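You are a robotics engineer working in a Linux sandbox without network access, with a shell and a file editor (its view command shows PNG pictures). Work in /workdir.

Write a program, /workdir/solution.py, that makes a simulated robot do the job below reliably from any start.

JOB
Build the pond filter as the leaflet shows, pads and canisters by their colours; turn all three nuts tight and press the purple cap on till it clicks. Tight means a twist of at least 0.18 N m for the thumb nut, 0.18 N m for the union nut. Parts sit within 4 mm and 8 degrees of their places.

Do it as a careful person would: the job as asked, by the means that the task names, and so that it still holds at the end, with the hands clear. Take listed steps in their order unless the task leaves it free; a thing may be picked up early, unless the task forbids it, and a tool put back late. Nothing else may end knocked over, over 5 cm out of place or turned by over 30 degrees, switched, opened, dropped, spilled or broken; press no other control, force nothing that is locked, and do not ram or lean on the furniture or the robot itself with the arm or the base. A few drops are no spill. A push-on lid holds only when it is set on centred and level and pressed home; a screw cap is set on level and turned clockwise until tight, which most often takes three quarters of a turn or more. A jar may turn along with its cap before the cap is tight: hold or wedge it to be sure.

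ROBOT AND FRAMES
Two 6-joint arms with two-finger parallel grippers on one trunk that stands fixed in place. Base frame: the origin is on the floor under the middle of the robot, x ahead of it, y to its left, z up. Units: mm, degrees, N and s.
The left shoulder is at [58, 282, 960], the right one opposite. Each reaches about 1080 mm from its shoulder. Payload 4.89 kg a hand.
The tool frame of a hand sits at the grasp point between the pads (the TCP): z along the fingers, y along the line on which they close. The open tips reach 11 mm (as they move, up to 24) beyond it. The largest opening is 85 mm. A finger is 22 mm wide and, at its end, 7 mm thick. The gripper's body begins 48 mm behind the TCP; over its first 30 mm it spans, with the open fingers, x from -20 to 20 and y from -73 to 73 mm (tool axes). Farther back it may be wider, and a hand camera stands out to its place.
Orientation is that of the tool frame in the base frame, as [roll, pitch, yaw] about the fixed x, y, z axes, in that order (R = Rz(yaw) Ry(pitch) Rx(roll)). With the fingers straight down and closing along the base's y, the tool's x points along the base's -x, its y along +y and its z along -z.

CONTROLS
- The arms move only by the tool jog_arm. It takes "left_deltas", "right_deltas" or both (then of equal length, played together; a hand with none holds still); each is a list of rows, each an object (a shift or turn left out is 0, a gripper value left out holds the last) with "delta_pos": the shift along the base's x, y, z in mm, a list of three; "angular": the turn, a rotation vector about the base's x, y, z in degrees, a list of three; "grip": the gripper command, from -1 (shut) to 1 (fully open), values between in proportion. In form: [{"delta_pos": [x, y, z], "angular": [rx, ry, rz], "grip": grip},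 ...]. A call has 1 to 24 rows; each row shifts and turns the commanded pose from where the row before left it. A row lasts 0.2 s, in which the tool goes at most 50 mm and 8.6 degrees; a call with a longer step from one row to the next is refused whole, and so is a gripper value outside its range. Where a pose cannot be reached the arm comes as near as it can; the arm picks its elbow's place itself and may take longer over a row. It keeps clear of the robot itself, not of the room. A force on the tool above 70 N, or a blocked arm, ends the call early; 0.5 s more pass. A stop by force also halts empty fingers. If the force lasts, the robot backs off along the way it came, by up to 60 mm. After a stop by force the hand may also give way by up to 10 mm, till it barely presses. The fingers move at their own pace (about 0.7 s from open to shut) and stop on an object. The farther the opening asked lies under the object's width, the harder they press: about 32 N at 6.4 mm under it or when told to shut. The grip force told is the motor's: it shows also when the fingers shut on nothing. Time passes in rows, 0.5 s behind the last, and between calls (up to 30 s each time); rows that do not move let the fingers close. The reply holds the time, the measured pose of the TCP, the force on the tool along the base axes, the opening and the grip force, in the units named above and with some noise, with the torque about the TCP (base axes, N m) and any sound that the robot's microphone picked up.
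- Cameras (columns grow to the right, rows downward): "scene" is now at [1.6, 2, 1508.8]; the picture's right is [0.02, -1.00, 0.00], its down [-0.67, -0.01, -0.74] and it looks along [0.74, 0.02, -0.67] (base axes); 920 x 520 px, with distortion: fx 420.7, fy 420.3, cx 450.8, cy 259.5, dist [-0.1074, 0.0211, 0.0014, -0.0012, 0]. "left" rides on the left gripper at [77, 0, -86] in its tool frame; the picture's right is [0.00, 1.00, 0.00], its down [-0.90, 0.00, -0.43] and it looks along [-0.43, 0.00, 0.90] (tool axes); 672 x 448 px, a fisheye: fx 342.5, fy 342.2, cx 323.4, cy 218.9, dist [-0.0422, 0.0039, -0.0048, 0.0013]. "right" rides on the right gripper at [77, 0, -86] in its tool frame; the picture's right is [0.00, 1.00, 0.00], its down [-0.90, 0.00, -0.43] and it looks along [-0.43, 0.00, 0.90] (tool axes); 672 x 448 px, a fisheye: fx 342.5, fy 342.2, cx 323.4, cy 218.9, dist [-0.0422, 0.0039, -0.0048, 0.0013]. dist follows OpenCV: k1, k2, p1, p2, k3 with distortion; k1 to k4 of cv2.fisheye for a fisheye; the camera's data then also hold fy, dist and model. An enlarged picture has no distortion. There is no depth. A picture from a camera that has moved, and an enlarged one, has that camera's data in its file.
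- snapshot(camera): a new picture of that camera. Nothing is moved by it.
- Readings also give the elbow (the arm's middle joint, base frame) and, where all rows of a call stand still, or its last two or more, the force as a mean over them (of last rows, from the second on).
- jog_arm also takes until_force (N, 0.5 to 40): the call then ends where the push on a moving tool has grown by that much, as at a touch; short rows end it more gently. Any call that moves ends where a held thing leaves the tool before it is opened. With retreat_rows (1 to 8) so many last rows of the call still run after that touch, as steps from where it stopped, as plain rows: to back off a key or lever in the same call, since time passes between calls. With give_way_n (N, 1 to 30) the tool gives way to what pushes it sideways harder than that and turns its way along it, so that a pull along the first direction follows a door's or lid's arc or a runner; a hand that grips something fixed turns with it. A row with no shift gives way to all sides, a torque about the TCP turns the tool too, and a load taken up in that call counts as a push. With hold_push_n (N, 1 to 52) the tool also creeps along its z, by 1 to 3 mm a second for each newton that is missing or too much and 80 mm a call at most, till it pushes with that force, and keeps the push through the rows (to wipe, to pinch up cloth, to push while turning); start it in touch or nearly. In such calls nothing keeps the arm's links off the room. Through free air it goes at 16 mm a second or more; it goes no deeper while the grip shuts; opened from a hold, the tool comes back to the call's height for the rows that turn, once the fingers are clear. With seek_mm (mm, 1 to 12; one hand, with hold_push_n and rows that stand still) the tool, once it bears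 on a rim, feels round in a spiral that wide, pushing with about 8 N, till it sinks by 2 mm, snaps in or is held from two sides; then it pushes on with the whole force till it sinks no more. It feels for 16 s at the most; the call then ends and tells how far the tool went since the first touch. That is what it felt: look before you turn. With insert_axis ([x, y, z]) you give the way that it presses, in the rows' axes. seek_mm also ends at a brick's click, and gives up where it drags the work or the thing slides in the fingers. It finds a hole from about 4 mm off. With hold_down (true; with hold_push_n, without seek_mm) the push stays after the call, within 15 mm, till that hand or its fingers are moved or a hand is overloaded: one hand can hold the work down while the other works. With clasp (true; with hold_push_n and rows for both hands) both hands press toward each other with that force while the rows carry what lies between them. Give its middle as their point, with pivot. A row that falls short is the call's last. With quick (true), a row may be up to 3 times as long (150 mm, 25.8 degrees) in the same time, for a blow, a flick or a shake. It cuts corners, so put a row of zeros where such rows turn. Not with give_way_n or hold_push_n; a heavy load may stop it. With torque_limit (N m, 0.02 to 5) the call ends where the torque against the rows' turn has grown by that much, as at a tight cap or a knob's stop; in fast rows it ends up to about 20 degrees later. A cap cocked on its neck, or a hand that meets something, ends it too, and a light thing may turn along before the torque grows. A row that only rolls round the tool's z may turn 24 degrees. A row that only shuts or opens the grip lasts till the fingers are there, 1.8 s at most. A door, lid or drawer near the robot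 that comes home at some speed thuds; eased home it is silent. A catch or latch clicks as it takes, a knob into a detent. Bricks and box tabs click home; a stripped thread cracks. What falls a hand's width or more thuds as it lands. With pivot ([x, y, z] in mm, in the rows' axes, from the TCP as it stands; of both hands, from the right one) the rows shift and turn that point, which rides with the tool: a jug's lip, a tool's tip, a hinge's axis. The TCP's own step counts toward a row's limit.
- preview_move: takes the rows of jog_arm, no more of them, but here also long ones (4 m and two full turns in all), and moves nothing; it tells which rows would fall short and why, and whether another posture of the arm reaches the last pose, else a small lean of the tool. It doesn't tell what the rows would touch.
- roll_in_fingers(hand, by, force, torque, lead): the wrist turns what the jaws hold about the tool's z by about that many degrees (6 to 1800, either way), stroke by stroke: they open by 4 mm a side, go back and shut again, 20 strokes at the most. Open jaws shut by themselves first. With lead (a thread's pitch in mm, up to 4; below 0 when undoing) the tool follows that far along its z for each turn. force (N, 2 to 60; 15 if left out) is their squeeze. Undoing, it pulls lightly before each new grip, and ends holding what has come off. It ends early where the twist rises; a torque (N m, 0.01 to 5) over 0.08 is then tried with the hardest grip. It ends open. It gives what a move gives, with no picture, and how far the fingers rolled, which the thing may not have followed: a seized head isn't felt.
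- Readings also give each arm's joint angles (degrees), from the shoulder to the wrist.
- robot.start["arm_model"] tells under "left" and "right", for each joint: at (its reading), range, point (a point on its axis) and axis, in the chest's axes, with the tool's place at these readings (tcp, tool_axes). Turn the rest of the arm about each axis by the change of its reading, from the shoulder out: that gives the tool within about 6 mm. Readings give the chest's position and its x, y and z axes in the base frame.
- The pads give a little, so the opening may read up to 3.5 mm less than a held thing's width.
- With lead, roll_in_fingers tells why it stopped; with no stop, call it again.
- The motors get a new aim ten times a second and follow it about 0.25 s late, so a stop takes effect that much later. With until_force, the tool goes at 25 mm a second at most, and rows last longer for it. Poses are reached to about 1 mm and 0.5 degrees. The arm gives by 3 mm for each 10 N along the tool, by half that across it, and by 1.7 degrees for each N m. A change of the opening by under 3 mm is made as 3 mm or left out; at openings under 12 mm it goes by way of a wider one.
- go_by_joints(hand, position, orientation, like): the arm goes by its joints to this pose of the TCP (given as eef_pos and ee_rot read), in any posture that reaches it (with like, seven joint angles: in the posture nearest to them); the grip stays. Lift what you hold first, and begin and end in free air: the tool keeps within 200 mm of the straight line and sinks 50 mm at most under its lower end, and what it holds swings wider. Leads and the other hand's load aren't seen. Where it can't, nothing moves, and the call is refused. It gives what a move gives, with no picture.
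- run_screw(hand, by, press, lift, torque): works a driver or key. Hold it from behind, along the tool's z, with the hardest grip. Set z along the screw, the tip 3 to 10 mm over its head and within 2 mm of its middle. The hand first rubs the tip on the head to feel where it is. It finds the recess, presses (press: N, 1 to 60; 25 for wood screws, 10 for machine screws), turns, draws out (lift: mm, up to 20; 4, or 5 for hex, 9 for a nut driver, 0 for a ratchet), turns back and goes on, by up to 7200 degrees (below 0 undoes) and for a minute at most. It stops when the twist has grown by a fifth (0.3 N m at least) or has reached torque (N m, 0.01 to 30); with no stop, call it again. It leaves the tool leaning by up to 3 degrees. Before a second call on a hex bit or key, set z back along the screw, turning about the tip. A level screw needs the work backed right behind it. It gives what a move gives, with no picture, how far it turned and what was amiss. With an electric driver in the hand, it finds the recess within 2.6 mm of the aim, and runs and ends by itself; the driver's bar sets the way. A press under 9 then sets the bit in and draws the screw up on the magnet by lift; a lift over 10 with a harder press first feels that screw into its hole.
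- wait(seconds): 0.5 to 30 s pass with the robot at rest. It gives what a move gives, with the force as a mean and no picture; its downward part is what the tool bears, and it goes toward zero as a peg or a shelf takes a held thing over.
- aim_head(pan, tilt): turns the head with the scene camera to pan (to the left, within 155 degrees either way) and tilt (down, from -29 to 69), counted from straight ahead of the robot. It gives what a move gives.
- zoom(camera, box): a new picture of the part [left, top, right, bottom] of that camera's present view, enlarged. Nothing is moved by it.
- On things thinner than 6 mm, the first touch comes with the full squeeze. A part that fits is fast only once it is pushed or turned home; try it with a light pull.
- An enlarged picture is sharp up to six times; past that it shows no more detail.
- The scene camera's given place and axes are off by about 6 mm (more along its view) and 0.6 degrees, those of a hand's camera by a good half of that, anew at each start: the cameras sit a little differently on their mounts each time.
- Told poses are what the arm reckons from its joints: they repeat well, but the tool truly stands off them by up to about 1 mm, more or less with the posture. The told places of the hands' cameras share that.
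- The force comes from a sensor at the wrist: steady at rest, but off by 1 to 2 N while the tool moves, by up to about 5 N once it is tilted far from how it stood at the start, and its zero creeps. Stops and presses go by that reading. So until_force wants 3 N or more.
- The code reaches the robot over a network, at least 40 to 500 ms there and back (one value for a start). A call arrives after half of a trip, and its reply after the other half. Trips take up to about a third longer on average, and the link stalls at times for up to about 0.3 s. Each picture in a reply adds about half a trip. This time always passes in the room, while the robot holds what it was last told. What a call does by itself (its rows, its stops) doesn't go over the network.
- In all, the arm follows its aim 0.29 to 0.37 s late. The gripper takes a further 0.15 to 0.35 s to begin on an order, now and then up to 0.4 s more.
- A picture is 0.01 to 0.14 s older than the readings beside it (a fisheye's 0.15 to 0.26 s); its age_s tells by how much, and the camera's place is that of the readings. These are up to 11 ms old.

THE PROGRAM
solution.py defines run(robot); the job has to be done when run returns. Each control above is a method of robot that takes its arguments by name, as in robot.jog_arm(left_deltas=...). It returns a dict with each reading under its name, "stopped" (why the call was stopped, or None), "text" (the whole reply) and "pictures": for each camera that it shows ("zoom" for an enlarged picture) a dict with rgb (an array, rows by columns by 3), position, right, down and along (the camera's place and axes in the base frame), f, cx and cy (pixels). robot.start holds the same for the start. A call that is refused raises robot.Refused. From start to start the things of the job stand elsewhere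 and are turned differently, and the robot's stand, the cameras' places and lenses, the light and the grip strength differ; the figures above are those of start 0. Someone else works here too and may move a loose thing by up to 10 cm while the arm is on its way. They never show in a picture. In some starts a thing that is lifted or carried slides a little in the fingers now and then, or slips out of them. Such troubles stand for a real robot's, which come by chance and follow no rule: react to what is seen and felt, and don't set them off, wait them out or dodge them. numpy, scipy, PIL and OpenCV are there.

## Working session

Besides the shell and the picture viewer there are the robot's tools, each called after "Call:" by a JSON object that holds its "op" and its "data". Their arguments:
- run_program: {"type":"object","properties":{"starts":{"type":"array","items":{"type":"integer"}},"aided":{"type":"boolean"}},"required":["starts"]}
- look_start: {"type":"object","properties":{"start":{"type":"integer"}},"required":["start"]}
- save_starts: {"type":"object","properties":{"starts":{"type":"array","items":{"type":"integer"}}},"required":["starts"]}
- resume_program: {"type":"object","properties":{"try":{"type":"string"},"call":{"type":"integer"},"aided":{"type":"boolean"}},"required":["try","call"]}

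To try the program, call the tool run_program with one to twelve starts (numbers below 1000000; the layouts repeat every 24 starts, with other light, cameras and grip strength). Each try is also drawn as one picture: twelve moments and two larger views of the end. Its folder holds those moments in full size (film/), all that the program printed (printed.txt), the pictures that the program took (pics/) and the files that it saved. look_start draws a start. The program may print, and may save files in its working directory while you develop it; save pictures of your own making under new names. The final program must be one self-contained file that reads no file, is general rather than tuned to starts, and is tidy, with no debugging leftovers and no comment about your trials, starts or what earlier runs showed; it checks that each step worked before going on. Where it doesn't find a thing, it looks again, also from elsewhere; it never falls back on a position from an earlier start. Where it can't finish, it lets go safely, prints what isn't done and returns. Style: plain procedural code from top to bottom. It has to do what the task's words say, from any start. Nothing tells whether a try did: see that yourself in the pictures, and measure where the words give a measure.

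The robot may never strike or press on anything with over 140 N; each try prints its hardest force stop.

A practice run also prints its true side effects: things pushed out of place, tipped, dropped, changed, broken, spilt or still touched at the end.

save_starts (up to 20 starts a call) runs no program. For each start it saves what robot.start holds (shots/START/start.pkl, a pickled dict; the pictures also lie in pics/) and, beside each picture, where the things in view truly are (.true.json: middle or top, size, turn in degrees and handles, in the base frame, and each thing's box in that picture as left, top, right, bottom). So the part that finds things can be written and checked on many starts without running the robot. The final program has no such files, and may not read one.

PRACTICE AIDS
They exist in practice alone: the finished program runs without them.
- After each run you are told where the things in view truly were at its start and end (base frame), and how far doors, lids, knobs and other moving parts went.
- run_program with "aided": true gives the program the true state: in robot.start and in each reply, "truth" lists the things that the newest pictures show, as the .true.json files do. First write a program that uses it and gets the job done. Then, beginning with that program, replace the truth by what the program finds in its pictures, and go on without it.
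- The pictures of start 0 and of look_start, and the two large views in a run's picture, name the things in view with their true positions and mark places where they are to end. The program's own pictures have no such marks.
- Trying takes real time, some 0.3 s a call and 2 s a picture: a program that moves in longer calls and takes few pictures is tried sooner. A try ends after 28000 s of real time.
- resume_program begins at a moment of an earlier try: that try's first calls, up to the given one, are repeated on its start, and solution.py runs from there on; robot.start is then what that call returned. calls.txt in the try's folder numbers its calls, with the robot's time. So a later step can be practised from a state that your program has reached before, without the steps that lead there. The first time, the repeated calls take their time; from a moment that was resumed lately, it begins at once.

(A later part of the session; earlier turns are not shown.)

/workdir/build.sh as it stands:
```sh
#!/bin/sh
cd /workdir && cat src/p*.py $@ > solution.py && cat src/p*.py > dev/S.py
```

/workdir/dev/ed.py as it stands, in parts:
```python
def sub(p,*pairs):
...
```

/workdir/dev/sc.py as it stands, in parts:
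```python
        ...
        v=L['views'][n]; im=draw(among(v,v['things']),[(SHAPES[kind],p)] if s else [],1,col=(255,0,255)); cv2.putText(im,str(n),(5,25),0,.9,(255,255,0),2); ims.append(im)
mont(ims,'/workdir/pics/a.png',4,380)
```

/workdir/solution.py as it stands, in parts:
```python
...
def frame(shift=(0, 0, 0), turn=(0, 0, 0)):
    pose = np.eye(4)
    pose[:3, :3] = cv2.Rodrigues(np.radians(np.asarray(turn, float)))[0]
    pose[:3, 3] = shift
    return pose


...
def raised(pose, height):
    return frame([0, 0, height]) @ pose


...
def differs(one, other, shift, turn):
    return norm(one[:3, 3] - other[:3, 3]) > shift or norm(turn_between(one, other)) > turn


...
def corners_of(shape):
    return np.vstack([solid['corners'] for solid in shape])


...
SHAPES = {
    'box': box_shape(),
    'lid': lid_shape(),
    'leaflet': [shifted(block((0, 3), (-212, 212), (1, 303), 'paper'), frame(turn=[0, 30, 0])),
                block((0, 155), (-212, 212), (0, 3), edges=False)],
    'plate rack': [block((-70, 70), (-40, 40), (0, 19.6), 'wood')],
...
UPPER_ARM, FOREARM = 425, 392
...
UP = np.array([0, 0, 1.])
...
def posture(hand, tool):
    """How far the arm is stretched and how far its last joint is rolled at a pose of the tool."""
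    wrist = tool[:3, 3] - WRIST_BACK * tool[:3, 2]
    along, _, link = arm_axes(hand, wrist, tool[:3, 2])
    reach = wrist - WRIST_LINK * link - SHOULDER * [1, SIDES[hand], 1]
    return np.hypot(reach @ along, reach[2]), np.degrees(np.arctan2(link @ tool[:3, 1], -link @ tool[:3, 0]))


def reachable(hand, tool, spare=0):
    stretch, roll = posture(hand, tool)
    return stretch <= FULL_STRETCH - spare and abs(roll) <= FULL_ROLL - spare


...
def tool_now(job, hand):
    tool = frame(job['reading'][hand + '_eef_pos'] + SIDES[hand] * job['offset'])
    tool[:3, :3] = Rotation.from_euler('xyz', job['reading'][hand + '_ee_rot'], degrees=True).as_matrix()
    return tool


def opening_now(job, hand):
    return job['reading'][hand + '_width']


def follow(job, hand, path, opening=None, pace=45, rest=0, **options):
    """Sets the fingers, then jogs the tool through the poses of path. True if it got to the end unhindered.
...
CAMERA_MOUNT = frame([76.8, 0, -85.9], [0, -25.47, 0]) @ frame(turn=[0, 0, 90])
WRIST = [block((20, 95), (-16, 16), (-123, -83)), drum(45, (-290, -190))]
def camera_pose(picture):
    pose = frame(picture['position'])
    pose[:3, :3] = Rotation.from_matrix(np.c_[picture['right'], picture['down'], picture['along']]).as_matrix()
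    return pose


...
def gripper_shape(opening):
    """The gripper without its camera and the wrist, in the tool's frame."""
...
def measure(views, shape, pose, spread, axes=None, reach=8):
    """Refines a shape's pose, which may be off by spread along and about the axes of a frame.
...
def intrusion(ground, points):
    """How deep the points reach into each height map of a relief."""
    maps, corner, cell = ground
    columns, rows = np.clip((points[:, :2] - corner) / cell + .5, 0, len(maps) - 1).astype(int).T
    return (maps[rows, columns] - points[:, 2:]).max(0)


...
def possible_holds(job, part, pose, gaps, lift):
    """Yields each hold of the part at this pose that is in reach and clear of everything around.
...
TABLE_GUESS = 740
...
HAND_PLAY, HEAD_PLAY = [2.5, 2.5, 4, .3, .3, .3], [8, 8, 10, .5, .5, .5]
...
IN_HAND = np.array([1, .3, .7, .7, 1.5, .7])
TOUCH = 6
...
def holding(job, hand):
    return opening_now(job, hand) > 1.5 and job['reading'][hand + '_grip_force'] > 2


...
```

Call:
{"op": "resume_program", "data": {"try": "028_start11", "call": 262, "aided": true}}

```text
start 11: the program ran to its end; ended at 809 s after 69 calls; force stops 0; side effects: none; picture: runs/038_start11/film.png
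truly, at the start (base frame, mm): filter brush middle [814.0, 519.0, 781.0], turned -44.0 degrees; filter brush middle [822.0, 432.0, 781.0], turned -119.0 degrees; filter brush middle [696.0, 501.0, 781.0], turned -63.0 degrees; filter brush middle [669.0, 441.0, 781.0], turned -77.0 degrees; slotted plate middle [942.0, 525.0, 787.0], turned -91.0 degrees; slotted plate middle [941.0, 477.0, 787.0], turned -91.0 degrees; coarse foam pad middle [854.0, 366.0, 781.0], turned -80.0 degrees; medium foam pad middle [935.0, 293.0, 781.0], turned 99.0 degrees; fine foam pad middle [705.0, 333.0, 781.0], turned -121.0 degrees; zeolite canister middle [756.0, -96.0, 781.0], turned -160.0 degrees; carbon canister middle [653.0, -152.0, 781.0], turned 163.0 degrees; filter lid middle [700.0, 114.0, 769.0], turned -93.0 degrees; quartz sleeve middle [967.0, -95.0, 792.0], turned 173.0 degrees; ultraviolet lamp middle [865.0, -187.0, 796.0], turned -85.0 degrees; hose tail middle [871.0, -255.0, 794.0], turned -85.0 degrees; thumb nut middle [675.0, -338.0, 753.0], turned -3.0 degrees
truly, at the end (base frame, mm): filter brush middle [920.0, 165.0, 787.0], turned -150.0 degrees; filter brush middle [860.0, 165.0, 787.0], turned -179.0 degrees; filter brush middle [920.0, 200.0, 787.0], turned -18.0 degrees; filter brush middle [861.0, 200.0, 787.0], turned -114.0 degrees; slotted plate middle [890.0, 41.0, 787.0], turned -90.0 degrees; slotted plate middle [890.0, 140.0, 787.0], turned -90.0 degrees; coarse foam pad middle [889.0, 120.0, 787.0], turned -90.0 degrees; medium foam pad middle [891.0, 91.0, 787.0], turned 90.0 degrees; fine foam pad middle [890.0, 62.0, 787.0], turned -90.0 degrees; zeolite canister middle [756.0, -96.0, 781.0], turned -160.0 degrees; carbon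 canister middle [653.0, -152.0, 781.0], turned 163.0 degrees; filter lid middle [700.0, 114.0, 769.0], turned -93.0 degrees; quartz sleeve middle [967.0, -95.0, 792.0], turned 173.0 degrees; ultraviolet lamp middle [865.0, -187.0, 796.0], turned -85.0 degrees; hose tail middle [871.0, -255.0, 794.0], turned -85.0 degrees; thumb nut middle [675.0, -338.0, 753.0], turned -3.0 degrees
```

```bash
cd /workdir && grep -v '^   m' runs/038_start11/printed.txt | cut -c1-200 | head -50; ./build.sh && wc -l solution.py && tail -5 solution.py && python -c "import solution" && awk 'length>125' solution.py | wc -l
```

```text
  plan brush [852. 242. 756.] None 1.1s
  SCOUR 2 brush [845. 260.] 0.92 [892. 245. 756.] t90 TRUE[-0.4 -0.1  0.2] y-85 t90 4s
  plan brush [852. 242. 756.] None 0.9s
  ASIDE None
  PUSH left [953. 256. 768.] [ 0.  -0.7 -0.7] [-65.  12.   0.] 76s
  SCOUR 8 brush [845. 220.] 0.91 [838. 242. 756.] t90 TRUE[-0.4 -0.2  0.3] y-85 t90 4s
  plan brush [798. 238. 756.] ('81.2', ('left', 2, -105), np.False_, [693.0, 413.0, 756.0]) 23.4s
  take True brush ('left', 2, -105) 32.8 41.3 call 306
  lower True [-0.3  0.2  1. ] [-1.2, -0.5, 0.1] True 32.0 call 312
  plan brush [692. 413. 757.] ('15.6', ('left', 0, -45), True, [860.0, 201.0, 746.0]) 1.1s
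  take True brush ('left', 0, -45) 14.0 40.9 call 321
  lower True [ 0.8 -0.5  0.1] [-1.6, 0.3, 4.6] False 14.0 call 328
  inspect True brush [ 0.2  0.  -0. ] 0.1 TRUE[ 0.6 -0.7 -0.3] y-114 t0
== brush (-30, 101, 6) True  call 331  t=808
                                                                                                                                                                                                        
1723 solution.py
                remaining.pop(0)
    except robot.Refused as refusal:
        print('The robot refused a move:', refusal)
    let_go(job)
    print('Not done: ' + ', '.join(step['kind'] for step in remaining) if remaining else 'The pond filter is built.')
5
```

```bash
cd /workdir && awk 'length>120 {print FILENAME": "FNR": "length": "$0}' src/p*.py; python -m pyflakes solution.py 2>&1 | head; python - <<'E'
import ast,re
s=open('/workdir/solution.py').read()
t=ast.parse(s)
names=[n.name for n in t.body if isinstance(n,ast.FunctionDef)]
for n in t.body:
    if isinstance(n,ast.Assign):
        for x in ast.walk(n.targets[0]):
            if isinstance(x,ast.Name): names.append(x.id)
print([n for n in names if len(re.findall(r'\b'+n+r'\b',s))<2])
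E
cat dev/ed.py
```

```text
src/p3_pictures.py: 52: 121:         (gripper_shape(opening_now(job, hand) + grow) + WRIST * (hand != camera), tool_now(job, hand) @ frame([1, 0, 1]))
src/p5_search.py: 155: 128:     needed = sum(solid['volume'] for solid in shape) ** (2 / 3) * (view['f'] / norm(middles - view['pose'][:3, 3], axis=1)) ** 2
src/p5_search.py: 175: 129:     return [pose for pose in poses if all(norm((pose - thing['pose'])[:2, 3]) > 12 for thing in things if thing['kind'] != rack)]
src/p6_planning.py: 70: 125:     """Height maps of the things round centre, each grown by one of the margins. What hangs higher than under is left out."""
src/p6_planning.py: 99: 122:             contact = frame([grip['aside'], 0, min(grip['floor'] + sink, corners_of(shape)[:, 2].max() - 1)], [0, 180, 0])
src/p6_planning.py: 167: 124:     """Roomy and handy places on the table, far from those to shun, and a map that lies deepest where there is most room."""
src/p6_planning.py: 252: 121:     for aside, ahead, roll, hand in product((0, -.5, .5, -1, 1), (0, .5, -.5, 1, 1.4), (0, -30, 30, -60, 60, 90), SIDES):
src/p6_planning.py: 260: 125:             first = next((index for index in range(touch - 3, 0, -1) if intrusion(ground, points + stations[index]) <= 0), 0)
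src/p6_planning.py: 262: 123:             if (first and reachable(hand, frame(path[0] + 60 * UP) @ tool, 4) and reachable(hand, frame(path[0]) @ tool, 4)
src/p6_planning.py: 263: 125:                     and all(intrusion(footing, points[low] + station) <= 0 and intrusion(ground, points[~low] + station) <= 0
src/p6_planning.py: 319: 124:     rise, fall = (np.linspace(end, top, int((top[2] - end[2]) / 40) + 2)[1:-1] for end, top in zip(ends, stations[[0, -1]]))
src/p7_setup.py: 7: 121:        + ['tube rack', 'plate rack', 'plate', 'plate', 'white canister', 'lamp', 'sleeve', 'hose tail', 'black canister']
src/p7_setup.py: 120: 124:                                       ((-155, 0, 150), (0, 0, -1), 30), ((-75, 40 * side, 160), (.1, -.4 * side, -1), 110)):
src/p7_setup.py: 181: 122:         thing['pose'], _ = measure(hand_views, SHAPES[thing['kind']], thing['pose'], [18, 18, .01, .01, .01, 1], reach=60)
src/p7_setup.py: 184: 130:     everything = dict(left=HAND_PLAY, right=HAND_PLAY, scene=HEAD_PLAY, box=[3, 3, 1], lid=[3, 3, 1], table=[2], offset=[1, 1, 1])
src/p8_handling.py: 80: 127:         if (holding(job, hand) and (not differs(tool, clear, 1, 1) or follow(job, hand, [raised(clear, 2)], until_force=TOUCH))
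src/p8_handling.py: 97: 128:     firm, slid = (measure(views, SHAPES[part['kind']], squashed, [*IN_HAND * play, .5, .5, .5], tool @ frame([0, 0, 15]), reach)
src/p8_handling.py: 192: 121:     rolls = {(way, turn): posture(way[0], tool)[1] for way, turn, _, tool, _ in possible_holds(job, nut, seat, [4.5], 35)
src/p9_job.py: 101: 123:                offset=np.zeros(3), mount=dict(left=CAMERA_MOUNT, right=CAMERA_MOUNT, scene=camera_pose(pictures['scene'])))
python3.13: No module named pyflakes
['run', 'UPPER_ARM', 'FOREARM']
def sub(p,*pairs):
    import glob
    p=(glob.glob('/workdir/src/'+p+'*') or ['/workdir/'+p])[0]
    s=open(p).read()
    for a,b in zip(pairs[::2],pairs[1::2]):
        assert s.count(a)==1,(p,s.count(a),a)
        s=s.replace(a,b)
    open(p,'w').write(s)
```

```bash
cd /workdir && cp -r src /tmp/src_before_wrap && cd dev && python - <<'E'
from ed import sub
sub('p2', "UPPER_ARM, FOREARM = 425, 392\n", "")
sub('p3', """    view = dict(camera=camera, tool=tool, opening=opening, pose=tool @ job['mount'][camera], blinds=[
        (gripper_shape(opening_now(job, hand) + grow) + WRIST * (hand != camera), tool_now(job, hand) @ frame([1, 0, 1]))
        for hand in SIDES for grow in (-1, 3)])
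""", """    blinds = [(gripper_shape(opening_now(job, hand) + grow) + WRIST * (hand != camera),
               tool_now(job, hand) @ frame([1, 0, 1])) for hand in SIDES for grow in (-1, 3)]
    view = dict(camera=camera, tool=tool, opening=opening, pose=tool @ job['mount'][camera], blinds=blinds)
""")
sub('p5', """    needed = sum(solid['volume'] for solid in shape) ** (2 / 3) * (view['f'] / norm(middles - view['pose'][:3, 3], axis=1)) ** 2
""", """    scales = view['f'] / norm(middles - view['pose'][:3, 3], axis=1)
    needed = sum(solid['volume'] for solid in shape) ** (2 / 3) * scales ** 2
""", """    return [pose for pose in poses if all(norm((pose - thing['pose'])[:2, 3]) > 12 for thing in things if thing['kind'] != rack)]
""", """    return [pose for pose in poses
            if all(norm((pose - thing['pose'])[:2, 3]) > 12 for thing in things if thing['kind'] != rack)]
""")
sub('p6', '''"""Height maps of the things round centre, each grown by one of the margins. What hangs higher than under is left out."""''',
 '''"""Height maps of the things round centre, each grown by one of the margins, without what hangs above under."""''',
"""            contact = frame([grip['aside'], 0, min(grip['floor'] + sink, corners_of(shape)[:, 2].max() - 1)], [0, 180, 0])
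""", """            height = min(grip['floor'] + sink, corners_of(shape)[:, 2].max() - 1)
            contact = frame([grip['aside'], 0, height], [0, 180, 0])
""",
'''"""Roomy and handy places on the table, far from those to shun, and a map that lies deepest where there is most room."""''',
'''"""Roomy and handy places on the table, far from those to shun, and a map that is deepest where most room is."""''',
"""    for aside, ahead, roll, hand in product((0, -.5, .5, -1, 1), (0, .5, -.5, 1, 1.4), (0, -30, 30, -60, 60, 90), SIDES):
""", """    postures = product((0, -.5, .5, -1, 1), (0, .5, -.5, 1, 1.4), (0, -30, 30, -60, 60, 90), SIDES)
    for aside, ahead, roll, hand in postures:
""",
"""            first = next((index for index in range(touch - 3, 0, -1) if intrusion(ground, points + stations[index]) <= 0), 0)
""", """            first = next((index for index in range(touch - 3, 0, -1)
                          if intrusion(ground, points + stations[index]) <= 0), 0)
""",
"""            if (first and reachable(hand, frame(path[0] + 60 * UP) @ tool, 4) and reachable(hand, frame(path[0]) @ tool, 4)
                    and all(intrusion(footing, points[low] + station) <= 0 and intrusion(ground, points[~low] + station) <= 0
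                            for station in path[::-1])):
""", """            if (first and all(reachable(hand, frame(path[0] + height * UP) @ tool, 4) for height in (60, 0))
                    and all(intrusion(footing, points[low] + station) <= 0
                            and intrusion(ground, points[~low] + station) <= 0 for station in path[::-1])):
""",
"""    rise, fall = (np.linspace(end, top, int((top[2] - end[2]) / 40) + 2)[1:-1] for end, top in zip(ends, stations[[0, -1]]))
""", """    rise, fall = (np.linspace(end, top, int((top[2] - end[2]) / 40) + 2)[1:-1]
                  for end, top in zip(ends, stations[[0, -1]]))
""")
sub('p7', """       + ['tube rack', 'plate rack', 'plate', 'plate', 'white canister', 'lamp', 'sleeve', 'hose tail', 'black canister']
       + 2 * ['thumb nut'])
""", """       + ['tube rack', 'plate rack'] + 2 * ['plate']
       + ['white canister', 'lamp', 'sleeve', 'hose tail', 'black canister'] + 2 * ['thumb nut'])
""",
"""        for point, pointing, roll in (((-115, 0, 180), (0, 0, -1), -100), ((-15, 0, 160), (.45, -.1 * side, -1), -20),
                                      ((-155, 0, 150), (0, 0, -1), 30), ((-75, 40 * side, 160), (.1, -.4 * side, -1), 110)):
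""", """        for point, pointing, roll in (((-115, 0, 180), (0, 0, -1), -100),
                                      ((-15, 0, 160), (.45, -.1 * side, -1), -20),
                                      ((-155, 0, 150), (0, 0, -1), 30),
                                      ((-75, 40 * side, 160), (.1, -.4 * side, -1), 110)):
""",
"""        thing['pose'], _ = measure(hand_views, SHAPES[thing['kind']], thing['pose'], [18, 18, .01, .01, .01, 1], reach=60)
""", """        thing['pose'], _ = measure(hand_views, SHAPES[thing['kind']], thing['pose'], [18, 18, .01, .01, .01, 1],
                                   reach=60)
""",
"""    everything = dict(left=HAND_PLAY, right=HAND_PLAY, scene=HEAD_PLAY, box=[3, 3, 1], lid=[3, 3, 1], table=[2], offset=[1, 1, 1])
""", """    everything = dict(left=HAND_PLAY, right=HAND_PLAY, scene=HEAD_PLAY, box=[3, 3, 1], lid=[3, 3, 1], table=[2],
                      offset=[1, 1, 1])
""")
sub('p8', """        if (holding(job, hand) and (not differs(tool, clear, 1, 1) or follow(job, hand, [raised(clear, 2)], until_force=TOUCH))
""", """        if (holding(job, hand)
                and (not differs(tool, clear, 1, 1) or follow(job, hand, [raised(clear, 2)], until_force=TOUCH))
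""",
"""    firm, slid = (measure(views, SHAPES[part['kind']], squashed, [*IN_HAND * play, .5, .5, .5], tool @ frame([0, 0, 15]), reach)
""", """    firm, slid = (measure(views, SHAPES[part['kind']], squashed, [*IN_HAND * play, .5, .5, .5], pads, reach)
""", """    squashed = tool @ squash @ part['hold']
""", """    squashed, pads = tool @ squash @ part['hold'], tool @ frame([0, 0, 15])
""".replace('pads','fingertips'), "*IN_HAND * play, .5, .5, .5], pads, reach)", "*IN_HAND * play, .5, .5, .5], fingertips, reach)",
"""    rolls = {(way, turn): posture(way[0], tool)[1] for way, turn, _, tool, _ in possible_holds(job, nut, seat, [4.5], 35)
             if way[1] == 0}
""", """    rolls = {(way, turn): posture(way[0], tool)[1]
             for way, turn, _, tool, _ in possible_holds(job, nut, seat, [4.5], 35) if way[1] == 0}
""")
sub('p9', """    job = dict(robot=robot, reading=robot.start, lens=pictures, heard='', things=[], misgrips=[], table=TABLE_GUESS,
               offset=np.zeros(3), mount=dict(left=CAMERA_MOUNT, right=CAMERA_MOUNT, scene=camera_pose(pictures['scene'])))
""", """    mounts = dict(left=CAMERA_MOUNT, right=CAMERA_MOUNT, scene=camera_pose(pictures['scene']))
    job = dict(robot=robot, reading=robot.start, lens=pictures, mount=mounts, offset=np.zeros(3), table=TABLE_GUESS,
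               heard='', things=[], misgrips=[])
""")
E
cd /workdir && ./build.sh && awk 'length>120' solution.py | wc -l && python -c "import solution" && diff -r /tmp/src_before_wrap src | grep -c '^>' && md5sum solution.py && grep -n "truth\|open(\|pickle" solution.py
```

```text
0
39
44b926ab8edaa6d96c91b156c98b8b9a  solution.py
```

Call:
{"op": "run_program", "data": {"starts": [20,21,22,23], "aided": false}}

```text
start 20: the program ran to its end; ended at 1479 s after 596 calls; force stops 0; side effects: none; picture: runs/039_start20/film.png
truly, at the start (base frame, mm): filter brush middle [721.0, 314.0, 781.0], turned -154.0 degrees; filter brush middle [942.0, 365.0, 781.0], turned -124.0 degrees; filter brush middle [748.0, 384.0, 781.0], turned 85.0 degrees; filter brush middle [1019.0, 531.0, 781.0], turned -131.0 degrees; slotted plate middle [881.0, 525.0, 787.0], turned -88.0 degrees; slotted plate middle [883.0, 477.0, 787.0], turned -88.0 degrees; coarse foam pad middle [844.0, 353.0, 781.0], turned -80.0 degrees; medium foam pad middle [845.0, 302.0, 781.0], turned -90.0 degrees; fine foam pad middle [907.0, 423.0, 781.0], turned 97.0 degrees; zeolite canister middle [812.0, -130.0, 781.0], turned 166.0 degrees; carbon canister middle [683.0, -187.0, 781.0], turned 85.0 degrees; filter lid middle [738.0, 116.0, 769.0], turned -90.0 degrees; quartz sleeve middle [741.0, -278.0, 792.0], turned -9.0 degrees; ultraviolet lamp middle [887.0, -209.0, 796.0], turned -90.0 degrees; hose tail middle [887.0, -277.0, 794.0], turned -90.0 degrees; thumb nut middle [1058.0, -264.0, 753.0], turned -28.0 degrees
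truly, at the end (base frame, mm): filter brush middle [920.0, 164.0, 787.0], turned 115.0 degrees; filter brush middle [860.0, 165.0, 787.0], turned 150.0 degrees; filter brush middle [919.0, 200.0, 787.0], turned 130.0 degrees; filter brush middle [859.0, 200.0, 787.0], turned -71.0 degrees; slotted plate middle [890.0, 41.0, 787.0], turned -90.0 degrees; slotted plate middle [890.0, 141.0, 787.0], turned -90.0 degrees; coarse foam pad middle [890.0, 120.0, 787.0], turned -90.0 degrees; medium foam pad middle [890.0, 91.0, 787.0], turned -90.0 degrees; fine foam pad middle [891.0, 62.0, 787.0], turned 90.0 degrees; zeolite canister middle [852.0, 7.0, 787.0], turned 166.0 degrees; carbon canister middle [927.0, 8.0, 787.0], turned 99.0 degrees; filter lid middle [890.0, 100.0, 835.0], turned -90.0 degrees; quartz sleeve middle [891.0, 8.0, 809.0], turned 41.0 degrees; ultraviolet lamp middle [891.0, 8.0, 826.0], turned -45.0 degrees; hose tail middle [890.0, 183.0, 865.0], turned -74.0 degrees; thumb nut middle [890.0, 240.0, 834.0], turned 83.0 degrees
The pond filter is built.

start 21: the program ran to its end; ended at 1334 s after 535 calls; force stops 0; side effects: none; picture: runs/039_start21/film.png
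truly, at the start (base frame, mm): filter brush middle [625.0, 393.0, 781.0], turned 76.0 degrees; filter brush middle [717.0, 531.0, 781.0], turned -152.0 degrees; filter brush middle [1072.0, 555.0, 781.0], turned -116.0 degrees; filter brush middle [732.0, 692.0, 781.0], turned 8.0 degrees; slotted plate middle [839.0, 638.0, 787.0], turned -92.0 degrees; slotted plate middle [838.0, 590.0, 787.0], turned -92.0 degrees; coarse foam pad middle [850.0, 457.0, 781.0], turned -85.0 degrees; medium foam pad middle [703.0, 432.0, 781.0], turned 168.0 degrees; fine foam pad middle [814.0, 524.0, 781.0], turned -105.0 degrees; zeolite canister middle [711.0, -15.0, 781.0], turned -88.0 degrees; carbon canister middle [660.0, -75.0, 781.0], turned -95.0 degrees; filter lid middle [696.0, 199.0, 769.0], turned -91.0 degrees; quartz sleeve middle [999.0, 38.0, 792.0], turned -17.0 degrees; ultraviolet lamp middle [870.0, -95.0, 796.0], turned -88.0 degrees; hose tail middle [873.0, -163.0, 794.0], turned -88.0 degrees; thumb nut middle [688.0, -151.0, 753.0], turned 172.0 degrees
truly, at the end (base frame, mm): filter brush middle [920.0, 300.0, 787.0], turned 151.0 degrees; filter brush middle [860.0, 264.0, 787.0], turned 118.0 degrees; filter brush middle [860.0, 301.0, 787.0], turned 169.0 degrees; filter brush middle [920.0, 264.0, 787.0], turned 68.0 degrees; slotted plate middle [889.0, 141.0, 787.0], turned -90.0 degrees; coarse foam pad middle [890.0, 220.0, 787.0], turned -90.0 degrees; medium foam pad middle [890.0, 191.0, 787.0], turned 89.0 degrees; fine foam pad middle [890.0, 162.0, 787.0], turned -90.0 degrees; zeolite canister middle [851.0, 108.0, 787.0], turned -74.0 degrees; carbon canister middle [927.0, 108.0, 787.0], turned -80.0 degrees; filter lid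 middle [889.0, 199.0, 835.0], turned -90.0 degrees; quartz sleeve middle [889.0, 107.0, 809.0], turned 40.0 degrees; ultraviolet lamp middle [889.0, 107.0, 826.0], turned -45.0 degrees; hose tail middle [889.0, 283.0, 865.0], turned -60.0 degrees; thumb nut middle [889.0, 59.0, 834.0], turned 167.0 degrees; thumb nut middle [891.0, 341.0, 834.0], turned 91.0 degrees
The pond filter is built.

start 22: the program ran to its end; ended at 1191 s after 517 calls; force stops 0; side effects: none; picture: runs/039_start22/film.png
truly, at the start (base frame, mm): filter brush middle [712.0, 320.0, 781.0], turned -41.0 degrees; filter brush middle [770.0, 548.0, 781.0], turned 4.0 degrees; filter brush middle [782.0, 306.0, 781.0], turned -31.0 degrees; filter brush middle [644.0, 418.0, 781.0], turned 177.0 degrees; slotted plate middle [865.0, 470.0, 787.0], turned -90.0 degrees; slotted plate middle [866.0, 422.0, 787.0], turned -90.0 degrees; coarse foam pad middle [992.0, 328.0, 781.0], turned -179.0 degrees; medium foam pad middle [862.0, 246.0, 781.0], turned -101.0 degrees; fine foam pad middle [838.0, 369.0, 781.0], turned -92.0 degrees; zeolite canister middle [692.0, -192.0, 781.0], turned -147.0 degrees; carbon canister middle [843.0, -312.0, 781.0], turned -151.0 degrees; filter lid middle [700.0, 72.0, 769.0], turned -88.0 degrees; quartz sleeve middle [852.0, -183.0, 792.0], turned 111.0 degrees; ultraviolet lamp middle [1009.0, -293.0, 796.0], turned -86.0 degrees; hose tail middle [1013.0, -361.0, 794.0], turned -86.0 degrees; thumb nut middle [840.0, -448.0, 753.0], turned -67.0 degrees
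truly, at the end (base frame, mm): filter brush middle [920.0, 115.0, 787.0], turned -27.0 degrees; filter brush middle [860.0, 151.0, 787.0], turned -102.0 degrees; filter brush middle [920.0, 151.0, 787.0], turned -121.0 degrees; filter brush middle [860.0, 115.0, 787.0], turned 88.0 degrees; slotted plate middle [891.0, -9.0, 787.0], turned -90.0 degrees; slotted plate middle [890.0, 91.0, 787.0], turned -90.0 degrees; coarse foam pad middle [890.0, 70.0, 787.0], turned -90.0 degrees; medium foam pad middle [891.0, 42.0, 787.0], turned -90.0 degrees; fine foam pad middle [891.0, 13.0, 787.0], turned -90.0 degrees; zeolite canister middle [852.0, -42.0, 787.0], turned -147.0 degrees; carbon canister middle [928.0, -43.0, 787.0], turned -121.0 degrees; filter lid middle [890.0, 49.0, 835.0], turned -90.0 degrees; quartz sleeve middle [891.0, -42.0, 809.0], turned 140.0 degrees; ultraviolet lamp middle [890.0, -43.0, 826.0], turned -60.0 degrees; hose tail middle [889.0, 132.0, 865.0], turned -89.0 degrees; thumb nut middle [890.0, 191.0, 834.0], turned 175.0 degrees
Not done: cap

start 23: the program ran to its end; ended at 1221 s after 532 calls; force stops 0; side effects: none; picture: runs/039_start23/film.png
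truly, at the start (base frame, mm): filter brush middle [728.0, 387.0, 781.0], turned -58.0 degrees; filter brush middle [705.0, 302.0, 781.0], turned 48.0 degrees; filter brush middle [785.0, 636.0, 781.0], turned 93.0 degrees; filter brush middle [992.0, 566.0, 781.0], turned -144.0 degrees; slotted plate middle [882.0, 540.0, 787.0], turned -90.0 degrees; slotted plate middle [882.0, 492.0, 787.0], turned -90.0 degrees; coarse foam pad middle [885.0, 398.0, 781.0], turned -165.0 degrees; medium foam pad middle [875.0, 291.0, 781.0], turned 87.0 degrees; fine foam pad middle [1025.0, 415.0, 781.0], turned 2.0 degrees; zeolite canister middle [844.0, -98.0, 781.0], turned -80.0 degrees; carbon canister middle [841.0, -191.0, 781.0], turned -118.0 degrees; filter lid middle [741.0, 99.0, 769.0], turned -92.0 degrees; quartz sleeve middle [762.0, -293.0, 792.0], turned 47.0 degrees; ultraviolet lamp middle [950.0, -228.0, 796.0], turned -71.0 degrees; hose tail middle [972.0, -292.0, 794.0], turned -71.0 degrees; thumb nut middle [817.0, -310.0, 753.0], turned 95.0 degrees
truly, at the end (base frame, mm): filter brush middle [859.0, 165.0, 787.0], turned -148.0 degrees; filter brush middle [919.0, 201.0, 787.0], turned 108.0 degrees; filter brush middle [920.0, 165.0, 787.0], turned -27.0 degrees; filter brush middle [860.0, 201.0, 787.0], turned -99.0 degrees; slotted plate middle [890.0, 41.0, 787.0], turned -90.0 degrees; slotted plate middle [890.0, 141.0, 787.0], turned -90.0 degrees; coarse foam pad middle [890.0, 120.0, 787.0], turned -90.0 degrees; medium foam pad middle [889.0, 91.0, 787.0], turned 90.0 degrees; fine foam pad middle [890.0, 62.0, 787.0], turned 90.0 degrees; zeolite canister middle [852.0, 9.0, 787.0], turned -79.0 degrees; carbon canister middle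 [926.0, 8.0, 787.0], turned -87.0 degrees; filter lid middle [889.0, 99.0, 835.0], turned -90.0 degrees; quartz sleeve middle [890.0, 8.0, 809.0], turned 91.0 degrees; ultraviolet lamp middle [890.0, 8.0, 826.0], turned -30.0 degrees; hose tail middle [889.0, 183.0, 865.0], turned -61.0 degrees; thumb nut middle [889.0, 241.0, 834.0], turned -150.0 degrees
The pond filter is built.
```

View /workdir/runs/039_start22/film.png

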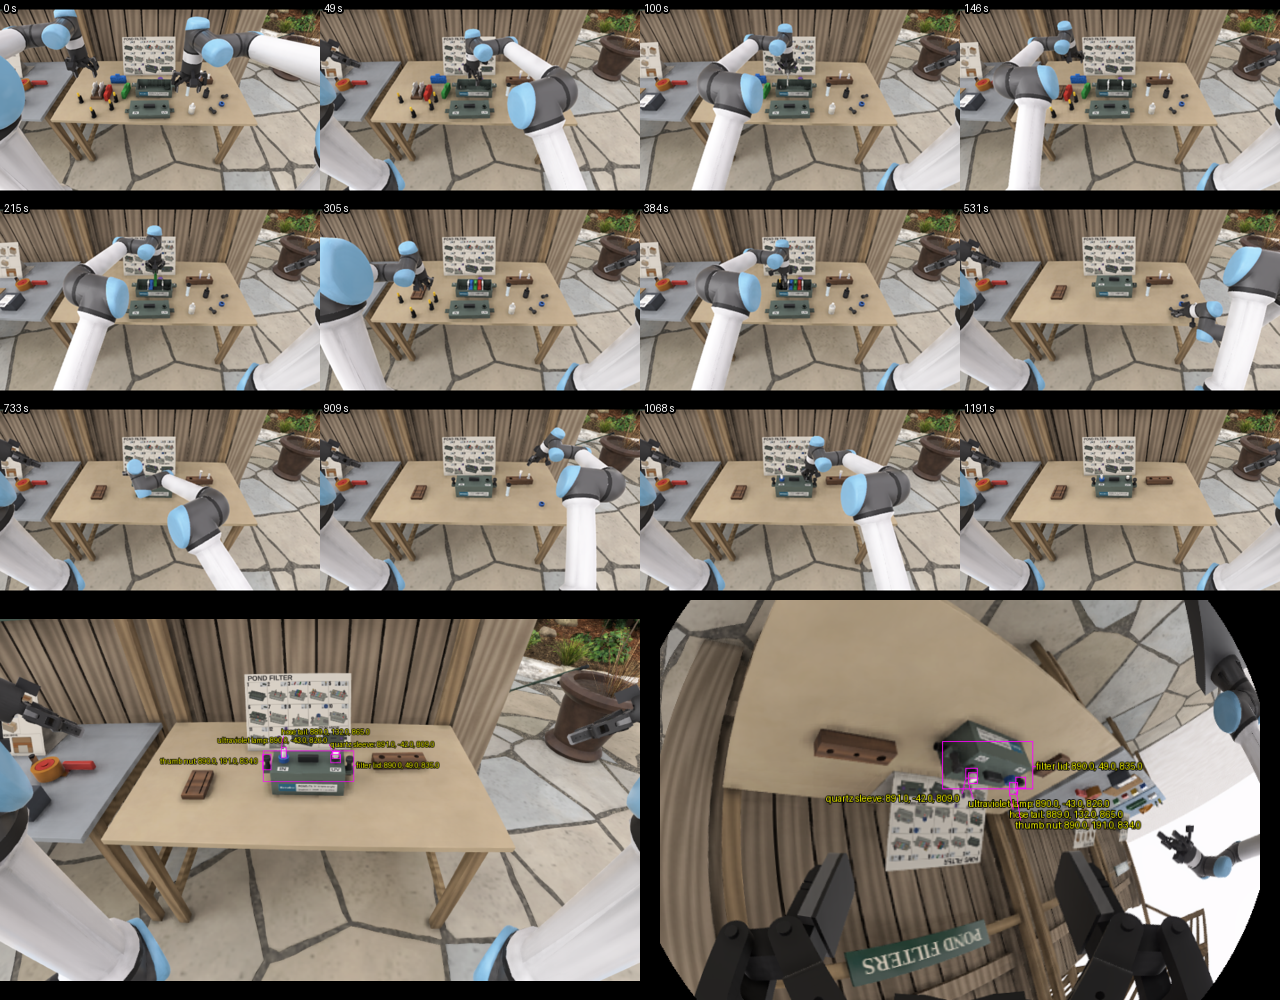

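```bash
cd /workdir && ls runs/039_start22 runs/039_start22/film && ls runs/039_start22/pics | tail -30 && tail -70 runs/039_start22/calls.txt | cut -c1-220; cat runs/039_start22/printed.txt
```

```text
runs/039_start22:
calls.txt
film
film.png
pics
printed.txt
solution.py

runs/039_start22/film:
00_0s.png
01_49s.png
02_100s.png
03_146s.png
04_215s.png
05_305s.png
06_384s.png
07_531s.png
08_733s.png
09_909s.png
10_1068s.png
11_1191s.png
540_zoom.json
540_zoom.png
542_zoom.json
542_zoom.png
543_zoom.json
543_zoom.png
545_zoom.json
545_zoom.png
547_zoom.json
547_zoom.png
549_zoom.json
549_zoom.png
551_zoom.json
551_zoom.png
554_zoom.json
554_zoom.png
556_zoom.json
556_zoom.png
558_zoom.json
558_zoom.png
560_zoom.json
560_zoom.png
564_zoom.json
564_zoom.png
566_zoom.json
566_zoom.png
568_zoom.json
568_zoom.png
570_zoom.json
570_zoom.png
448 1030.9 s jog_arm
449 1030.9 s zoom
450 1033.6 s jog_arm
451 1033.7 s zoom
452 1036.6 s jog_arm
453 1036.7 s zoom
454 1043.0 s jog_arm
455 1048.5 s jog_arm
456 1049.3 s jog_arm
457 1049.4 s zoom
458 1051.0 s jog_arm
459 1052.6 s jog_arm
460 1054.3 s jog_arm
461 1056.2 s jog_arm
462 1057.4 s jog_arm
463 1060.5 s jog_arm
464 1060.6 s zoom
465 1060.7 s zoom
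466 1061.8 s jog_arm
467 1063.2 s jog_arm
468 1067.8 s jog_arm
469 1069.9 s jog_arm
470 1072.1 s jog_arm
471 1072.2 s zoom
472 1076.1 s jog_arm
473 1076.1 s zoom
474 1077.9 s jog_arm
475 1079.6 s jog_arm
476 1081.3 s jog_arm
477 1082.8 s jog_arm
478 1084.0 s jog_arm
479 1087.7 s jog_arm
480 1087.8 s zoom
481 1087.8 s zoom
482 1088.9 s jog_arm
483 1090.4 s jog_arm
484 1094.8 s jog_arm
485 1096.9 s jog_arm
486 1099.3 s jog_arm
487 1099.4 s zoom
488 1104.1 s jog_arm
489 1104.1 s zoom
490 1104.6 s zoom
491 1110.1 s jog_arm
492 1110.1 s zoom
493 1113.3 s jog_arm
494 1113.3 s zoom
495 1115.7 s jog_arm
496 1115.7 s zoom
497 1118.6 s jog_arm
498 1118.7 s zoom
499 1125.6 s jog_arm
500 1125.7 s zoom
501 1128.8 s jog_arm
502 1128.8 s zoom
503 1131.8 s jog_arm
504 1131.8 s zoom
505 1134.7 s jog_arm
506 1134.8 s zoom
507 1140.9 s jog_arm
508 1146.4 s jog_arm
509 1147.9 s jog_arm
510 1147.9 s zoom
511 1151.0 s jog_arm
512 1151.1 s zoom
513 1153.6 s jog_arm
514 1153.7 s zoom
515 1156.8 s jog_arm
516 1156.8 s zoom
517 1190.9 s jog_arm
Not done: cap
```

```bash
cd /workdir && python - <<'E'
import cv2,glob,numpy as np
fs=sorted(glob.glob('runs/039_start22/pics/*_zoom.png'))[-15:]
ims=[]
for f in fs:
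    im=cv2.imread(f); s=min(400/im.shape[1],330/im.shape[0]); im=cv2.resize(im,None,fx=s,fy=s,interpolation=cv2.INTER_AREA)
    c=np.zeros((330,400,3),np.uint8); c[:im.shape[0],:im.shape[1]]=im; cv2.putText(c,f[-12:-9],(5,20),0,.6,(0,255,255),2); ims.append(c)
while len(ims)%4: ims.append(ims[0]*0)
cv2.imwrite('pics/a.png',np.vstack([np.hstack(ims[i:i+4]) for i in range(0,len(ims),4)]))
E
```

```text
(no output)
```

View /workdir/pics/a.png

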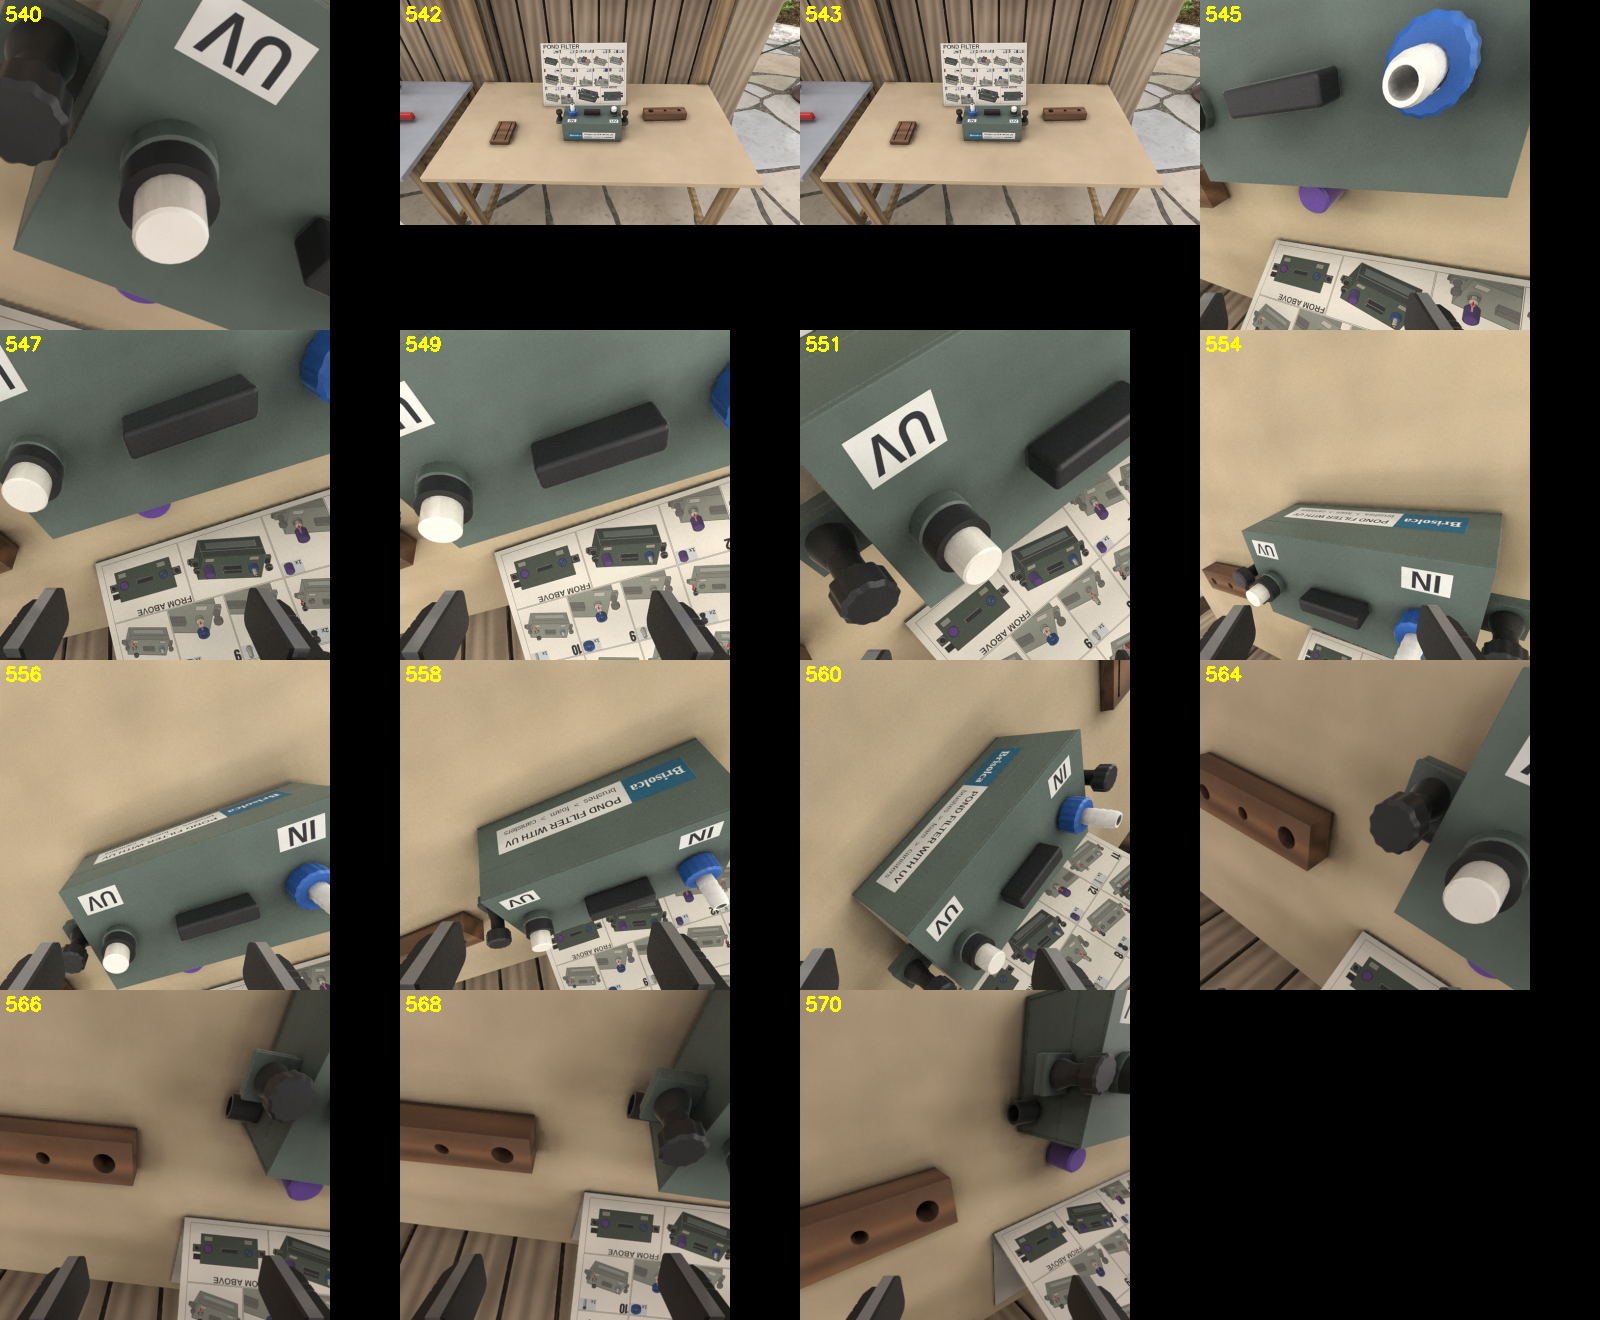

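Call:
{"op": "save_starts", "data": {"starts": [20,21,22,23,46,70]}}

```text
shots/20: start.pkl, pics/000_scene.true.json, pics/000_right.true.json, pics/000_left.true.json
shots/21: start.pkl, pics/000_scene.true.json, pics/000_right.true.json, pics/000_left.true.json
shots/22: start.pkl, pics/000_scene.true.json, pics/000_right.true.json, pics/000_left.true.json
shots/23: start.pkl, pics/000_scene.true.json, pics/000_right.true.json, pics/000_left.true.json
shots/46: start.pkl, pics/000_scene.true.json, pics/000_right.true.json, pics/000_left.true.json
shots/70: start.pkl, pics/000_scene.true.json, pics/000_right.true.json, pics/000_left.true.json
```

```bash
cd /workdir && ls shots | sort -n | tr '\n' ' '; ls shots/22 shots/22/pics; ls dev | tr '\n' ' '; cat sm.sh pr.sh
```

```text
0 1 2 3 4 5 6 7 8 9 10 11 12 13 14 15 16 17 18 19 20 21 22 23 46 70 shots/22:
pics
start.pkl

shots/22/pics:
000_left.json
000_left.png
000_left.true.json
000_right.json
000_right.png
000_right.true.json
000_scene.json
000_scene.png
000_scene.true.json
S.py all.py cal7.pkl drop.py dv.py e1.py e10.py e11.py e2.py e3.py e30.py e31.py e32.py e4.py e5.py e6.py e7.py e8.py e9.py ed.py ev.py f1.py f2.py f3.py f4.py f5.py g1.py g10.py g11.py g12.py g13.py g14.py g2.py g3.py g4.py g5.py g6.py g7.py g8.py g9.py go.py h1.py h2.py h3.py h4.py h5.py h6.py h7.py k1.py lib0.py lib1.py log.py m1.py m2.py m3.py m4.py m5.py mont.py par1.pkl par2.pkl par3.pkl par4cam.pkl par4tcp.pkl sc.py show.py things0.pkl things3.pkl tr.py vis0.py #!/bin/sh
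for d in /workdir/runs/$1*; do echo "#### $(basename $d) $(grep '^==' $d/printed.txt | tail -1)"; sed 's/  */ /g; s/; the commanded.*//; s/\. / /g; s/\.\]/]/g; s/np.False_/False/; s/\.0,/,/g' $d/printed.txt | grep -v '^ m \|take True\|lower True\|inspect True\|^ plan.*(\|^==.*True\|^ *$\|SURVEY scene [0-9]* [0-9]* missing \[\]\|^ leaflet\|^calibrated 0.[89]\|TWIST 0.[3-9]\|~ [0-9]* \(thud\|snap\)\|put False 0.0\|SCOUR.*\] 0.[0-4]' | cut -c1-${2:-130} | head -${3:-30}; done
#!/bin/sh
cat /workdir/runs/$1*/printed.txt | sed 's/  */ /g' | cut -c1-${2:-170}
```

```bash
cd /workdir && python - <<'E'
import json,glob
for s in list(range(24))+[46,70]:
    T={}
    for f in glob.glob(f'shots/{s}/pics/*.true.json'):
        d=json.load(open(f)); d=d if isinstance(d,list) else d.get('things',d)
        for t in d:
            T[(t['name'],tuple(round(x) for x in t['centre']))]=t
    box=[k[1] for k in T if k[0]=='filter tank']
    if not box: print(s,'nobox'); continue
    b=box[0]
    print(s,b,len(T),[(k[0],k[1][0]-b[0],k[1][1]-b[1]) for k in T if k[1][0]-b[0]>40 and abs(k[1][1]-b[1])<230 and 'leaflet' not in k[0]], 'cap',[k[1] for k in T if 'cap' in k[0]])
E
```

```text
0 nobox
1 nobox
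2 nobox
3 nobox
4 nobox
5 nobox
6 nobox
7 nobox
8 nobox
9 nobox
10 nobox
11 nobox
12 nobox
13 nobox
14 nobox
15 nobox
16 nobox
17 nobox
18 nobox
19 nobox
20 nobox
21 nobox
22 nobox
23 nobox
46 nobox
70 nobox
```

```bash
cd /workdir && python - <<'E'
import cv2,glob,numpy as np
fs=sorted(glob.glob('runs/039_start22/pics/*.png'))[:24]
ims=[]
for f in fs:
    im=cv2.imread(f); s=min(330/im.shape[1],250/im.shape[0]); im=cv2.resize(im,None,fx=s,fy=s,interpolation=cv2.INTER_AREA)
    c=np.zeros((250,330,3),np.uint8); c[:im.shape[0],:im.shape[1]]=im; cv2.putText(c,f.split('/')[-1][:-4],(5,20),0,.6,(0,255,255),2); ims.append(c)
while len(ims)%5: ims.append(ims[0]*0)
cv2.imwrite('pics/a.png',np.vstack([np.hstack(ims[i:i+5]) for i in range(0,len(ims),5)]))
E
```

```text
(no output)
```

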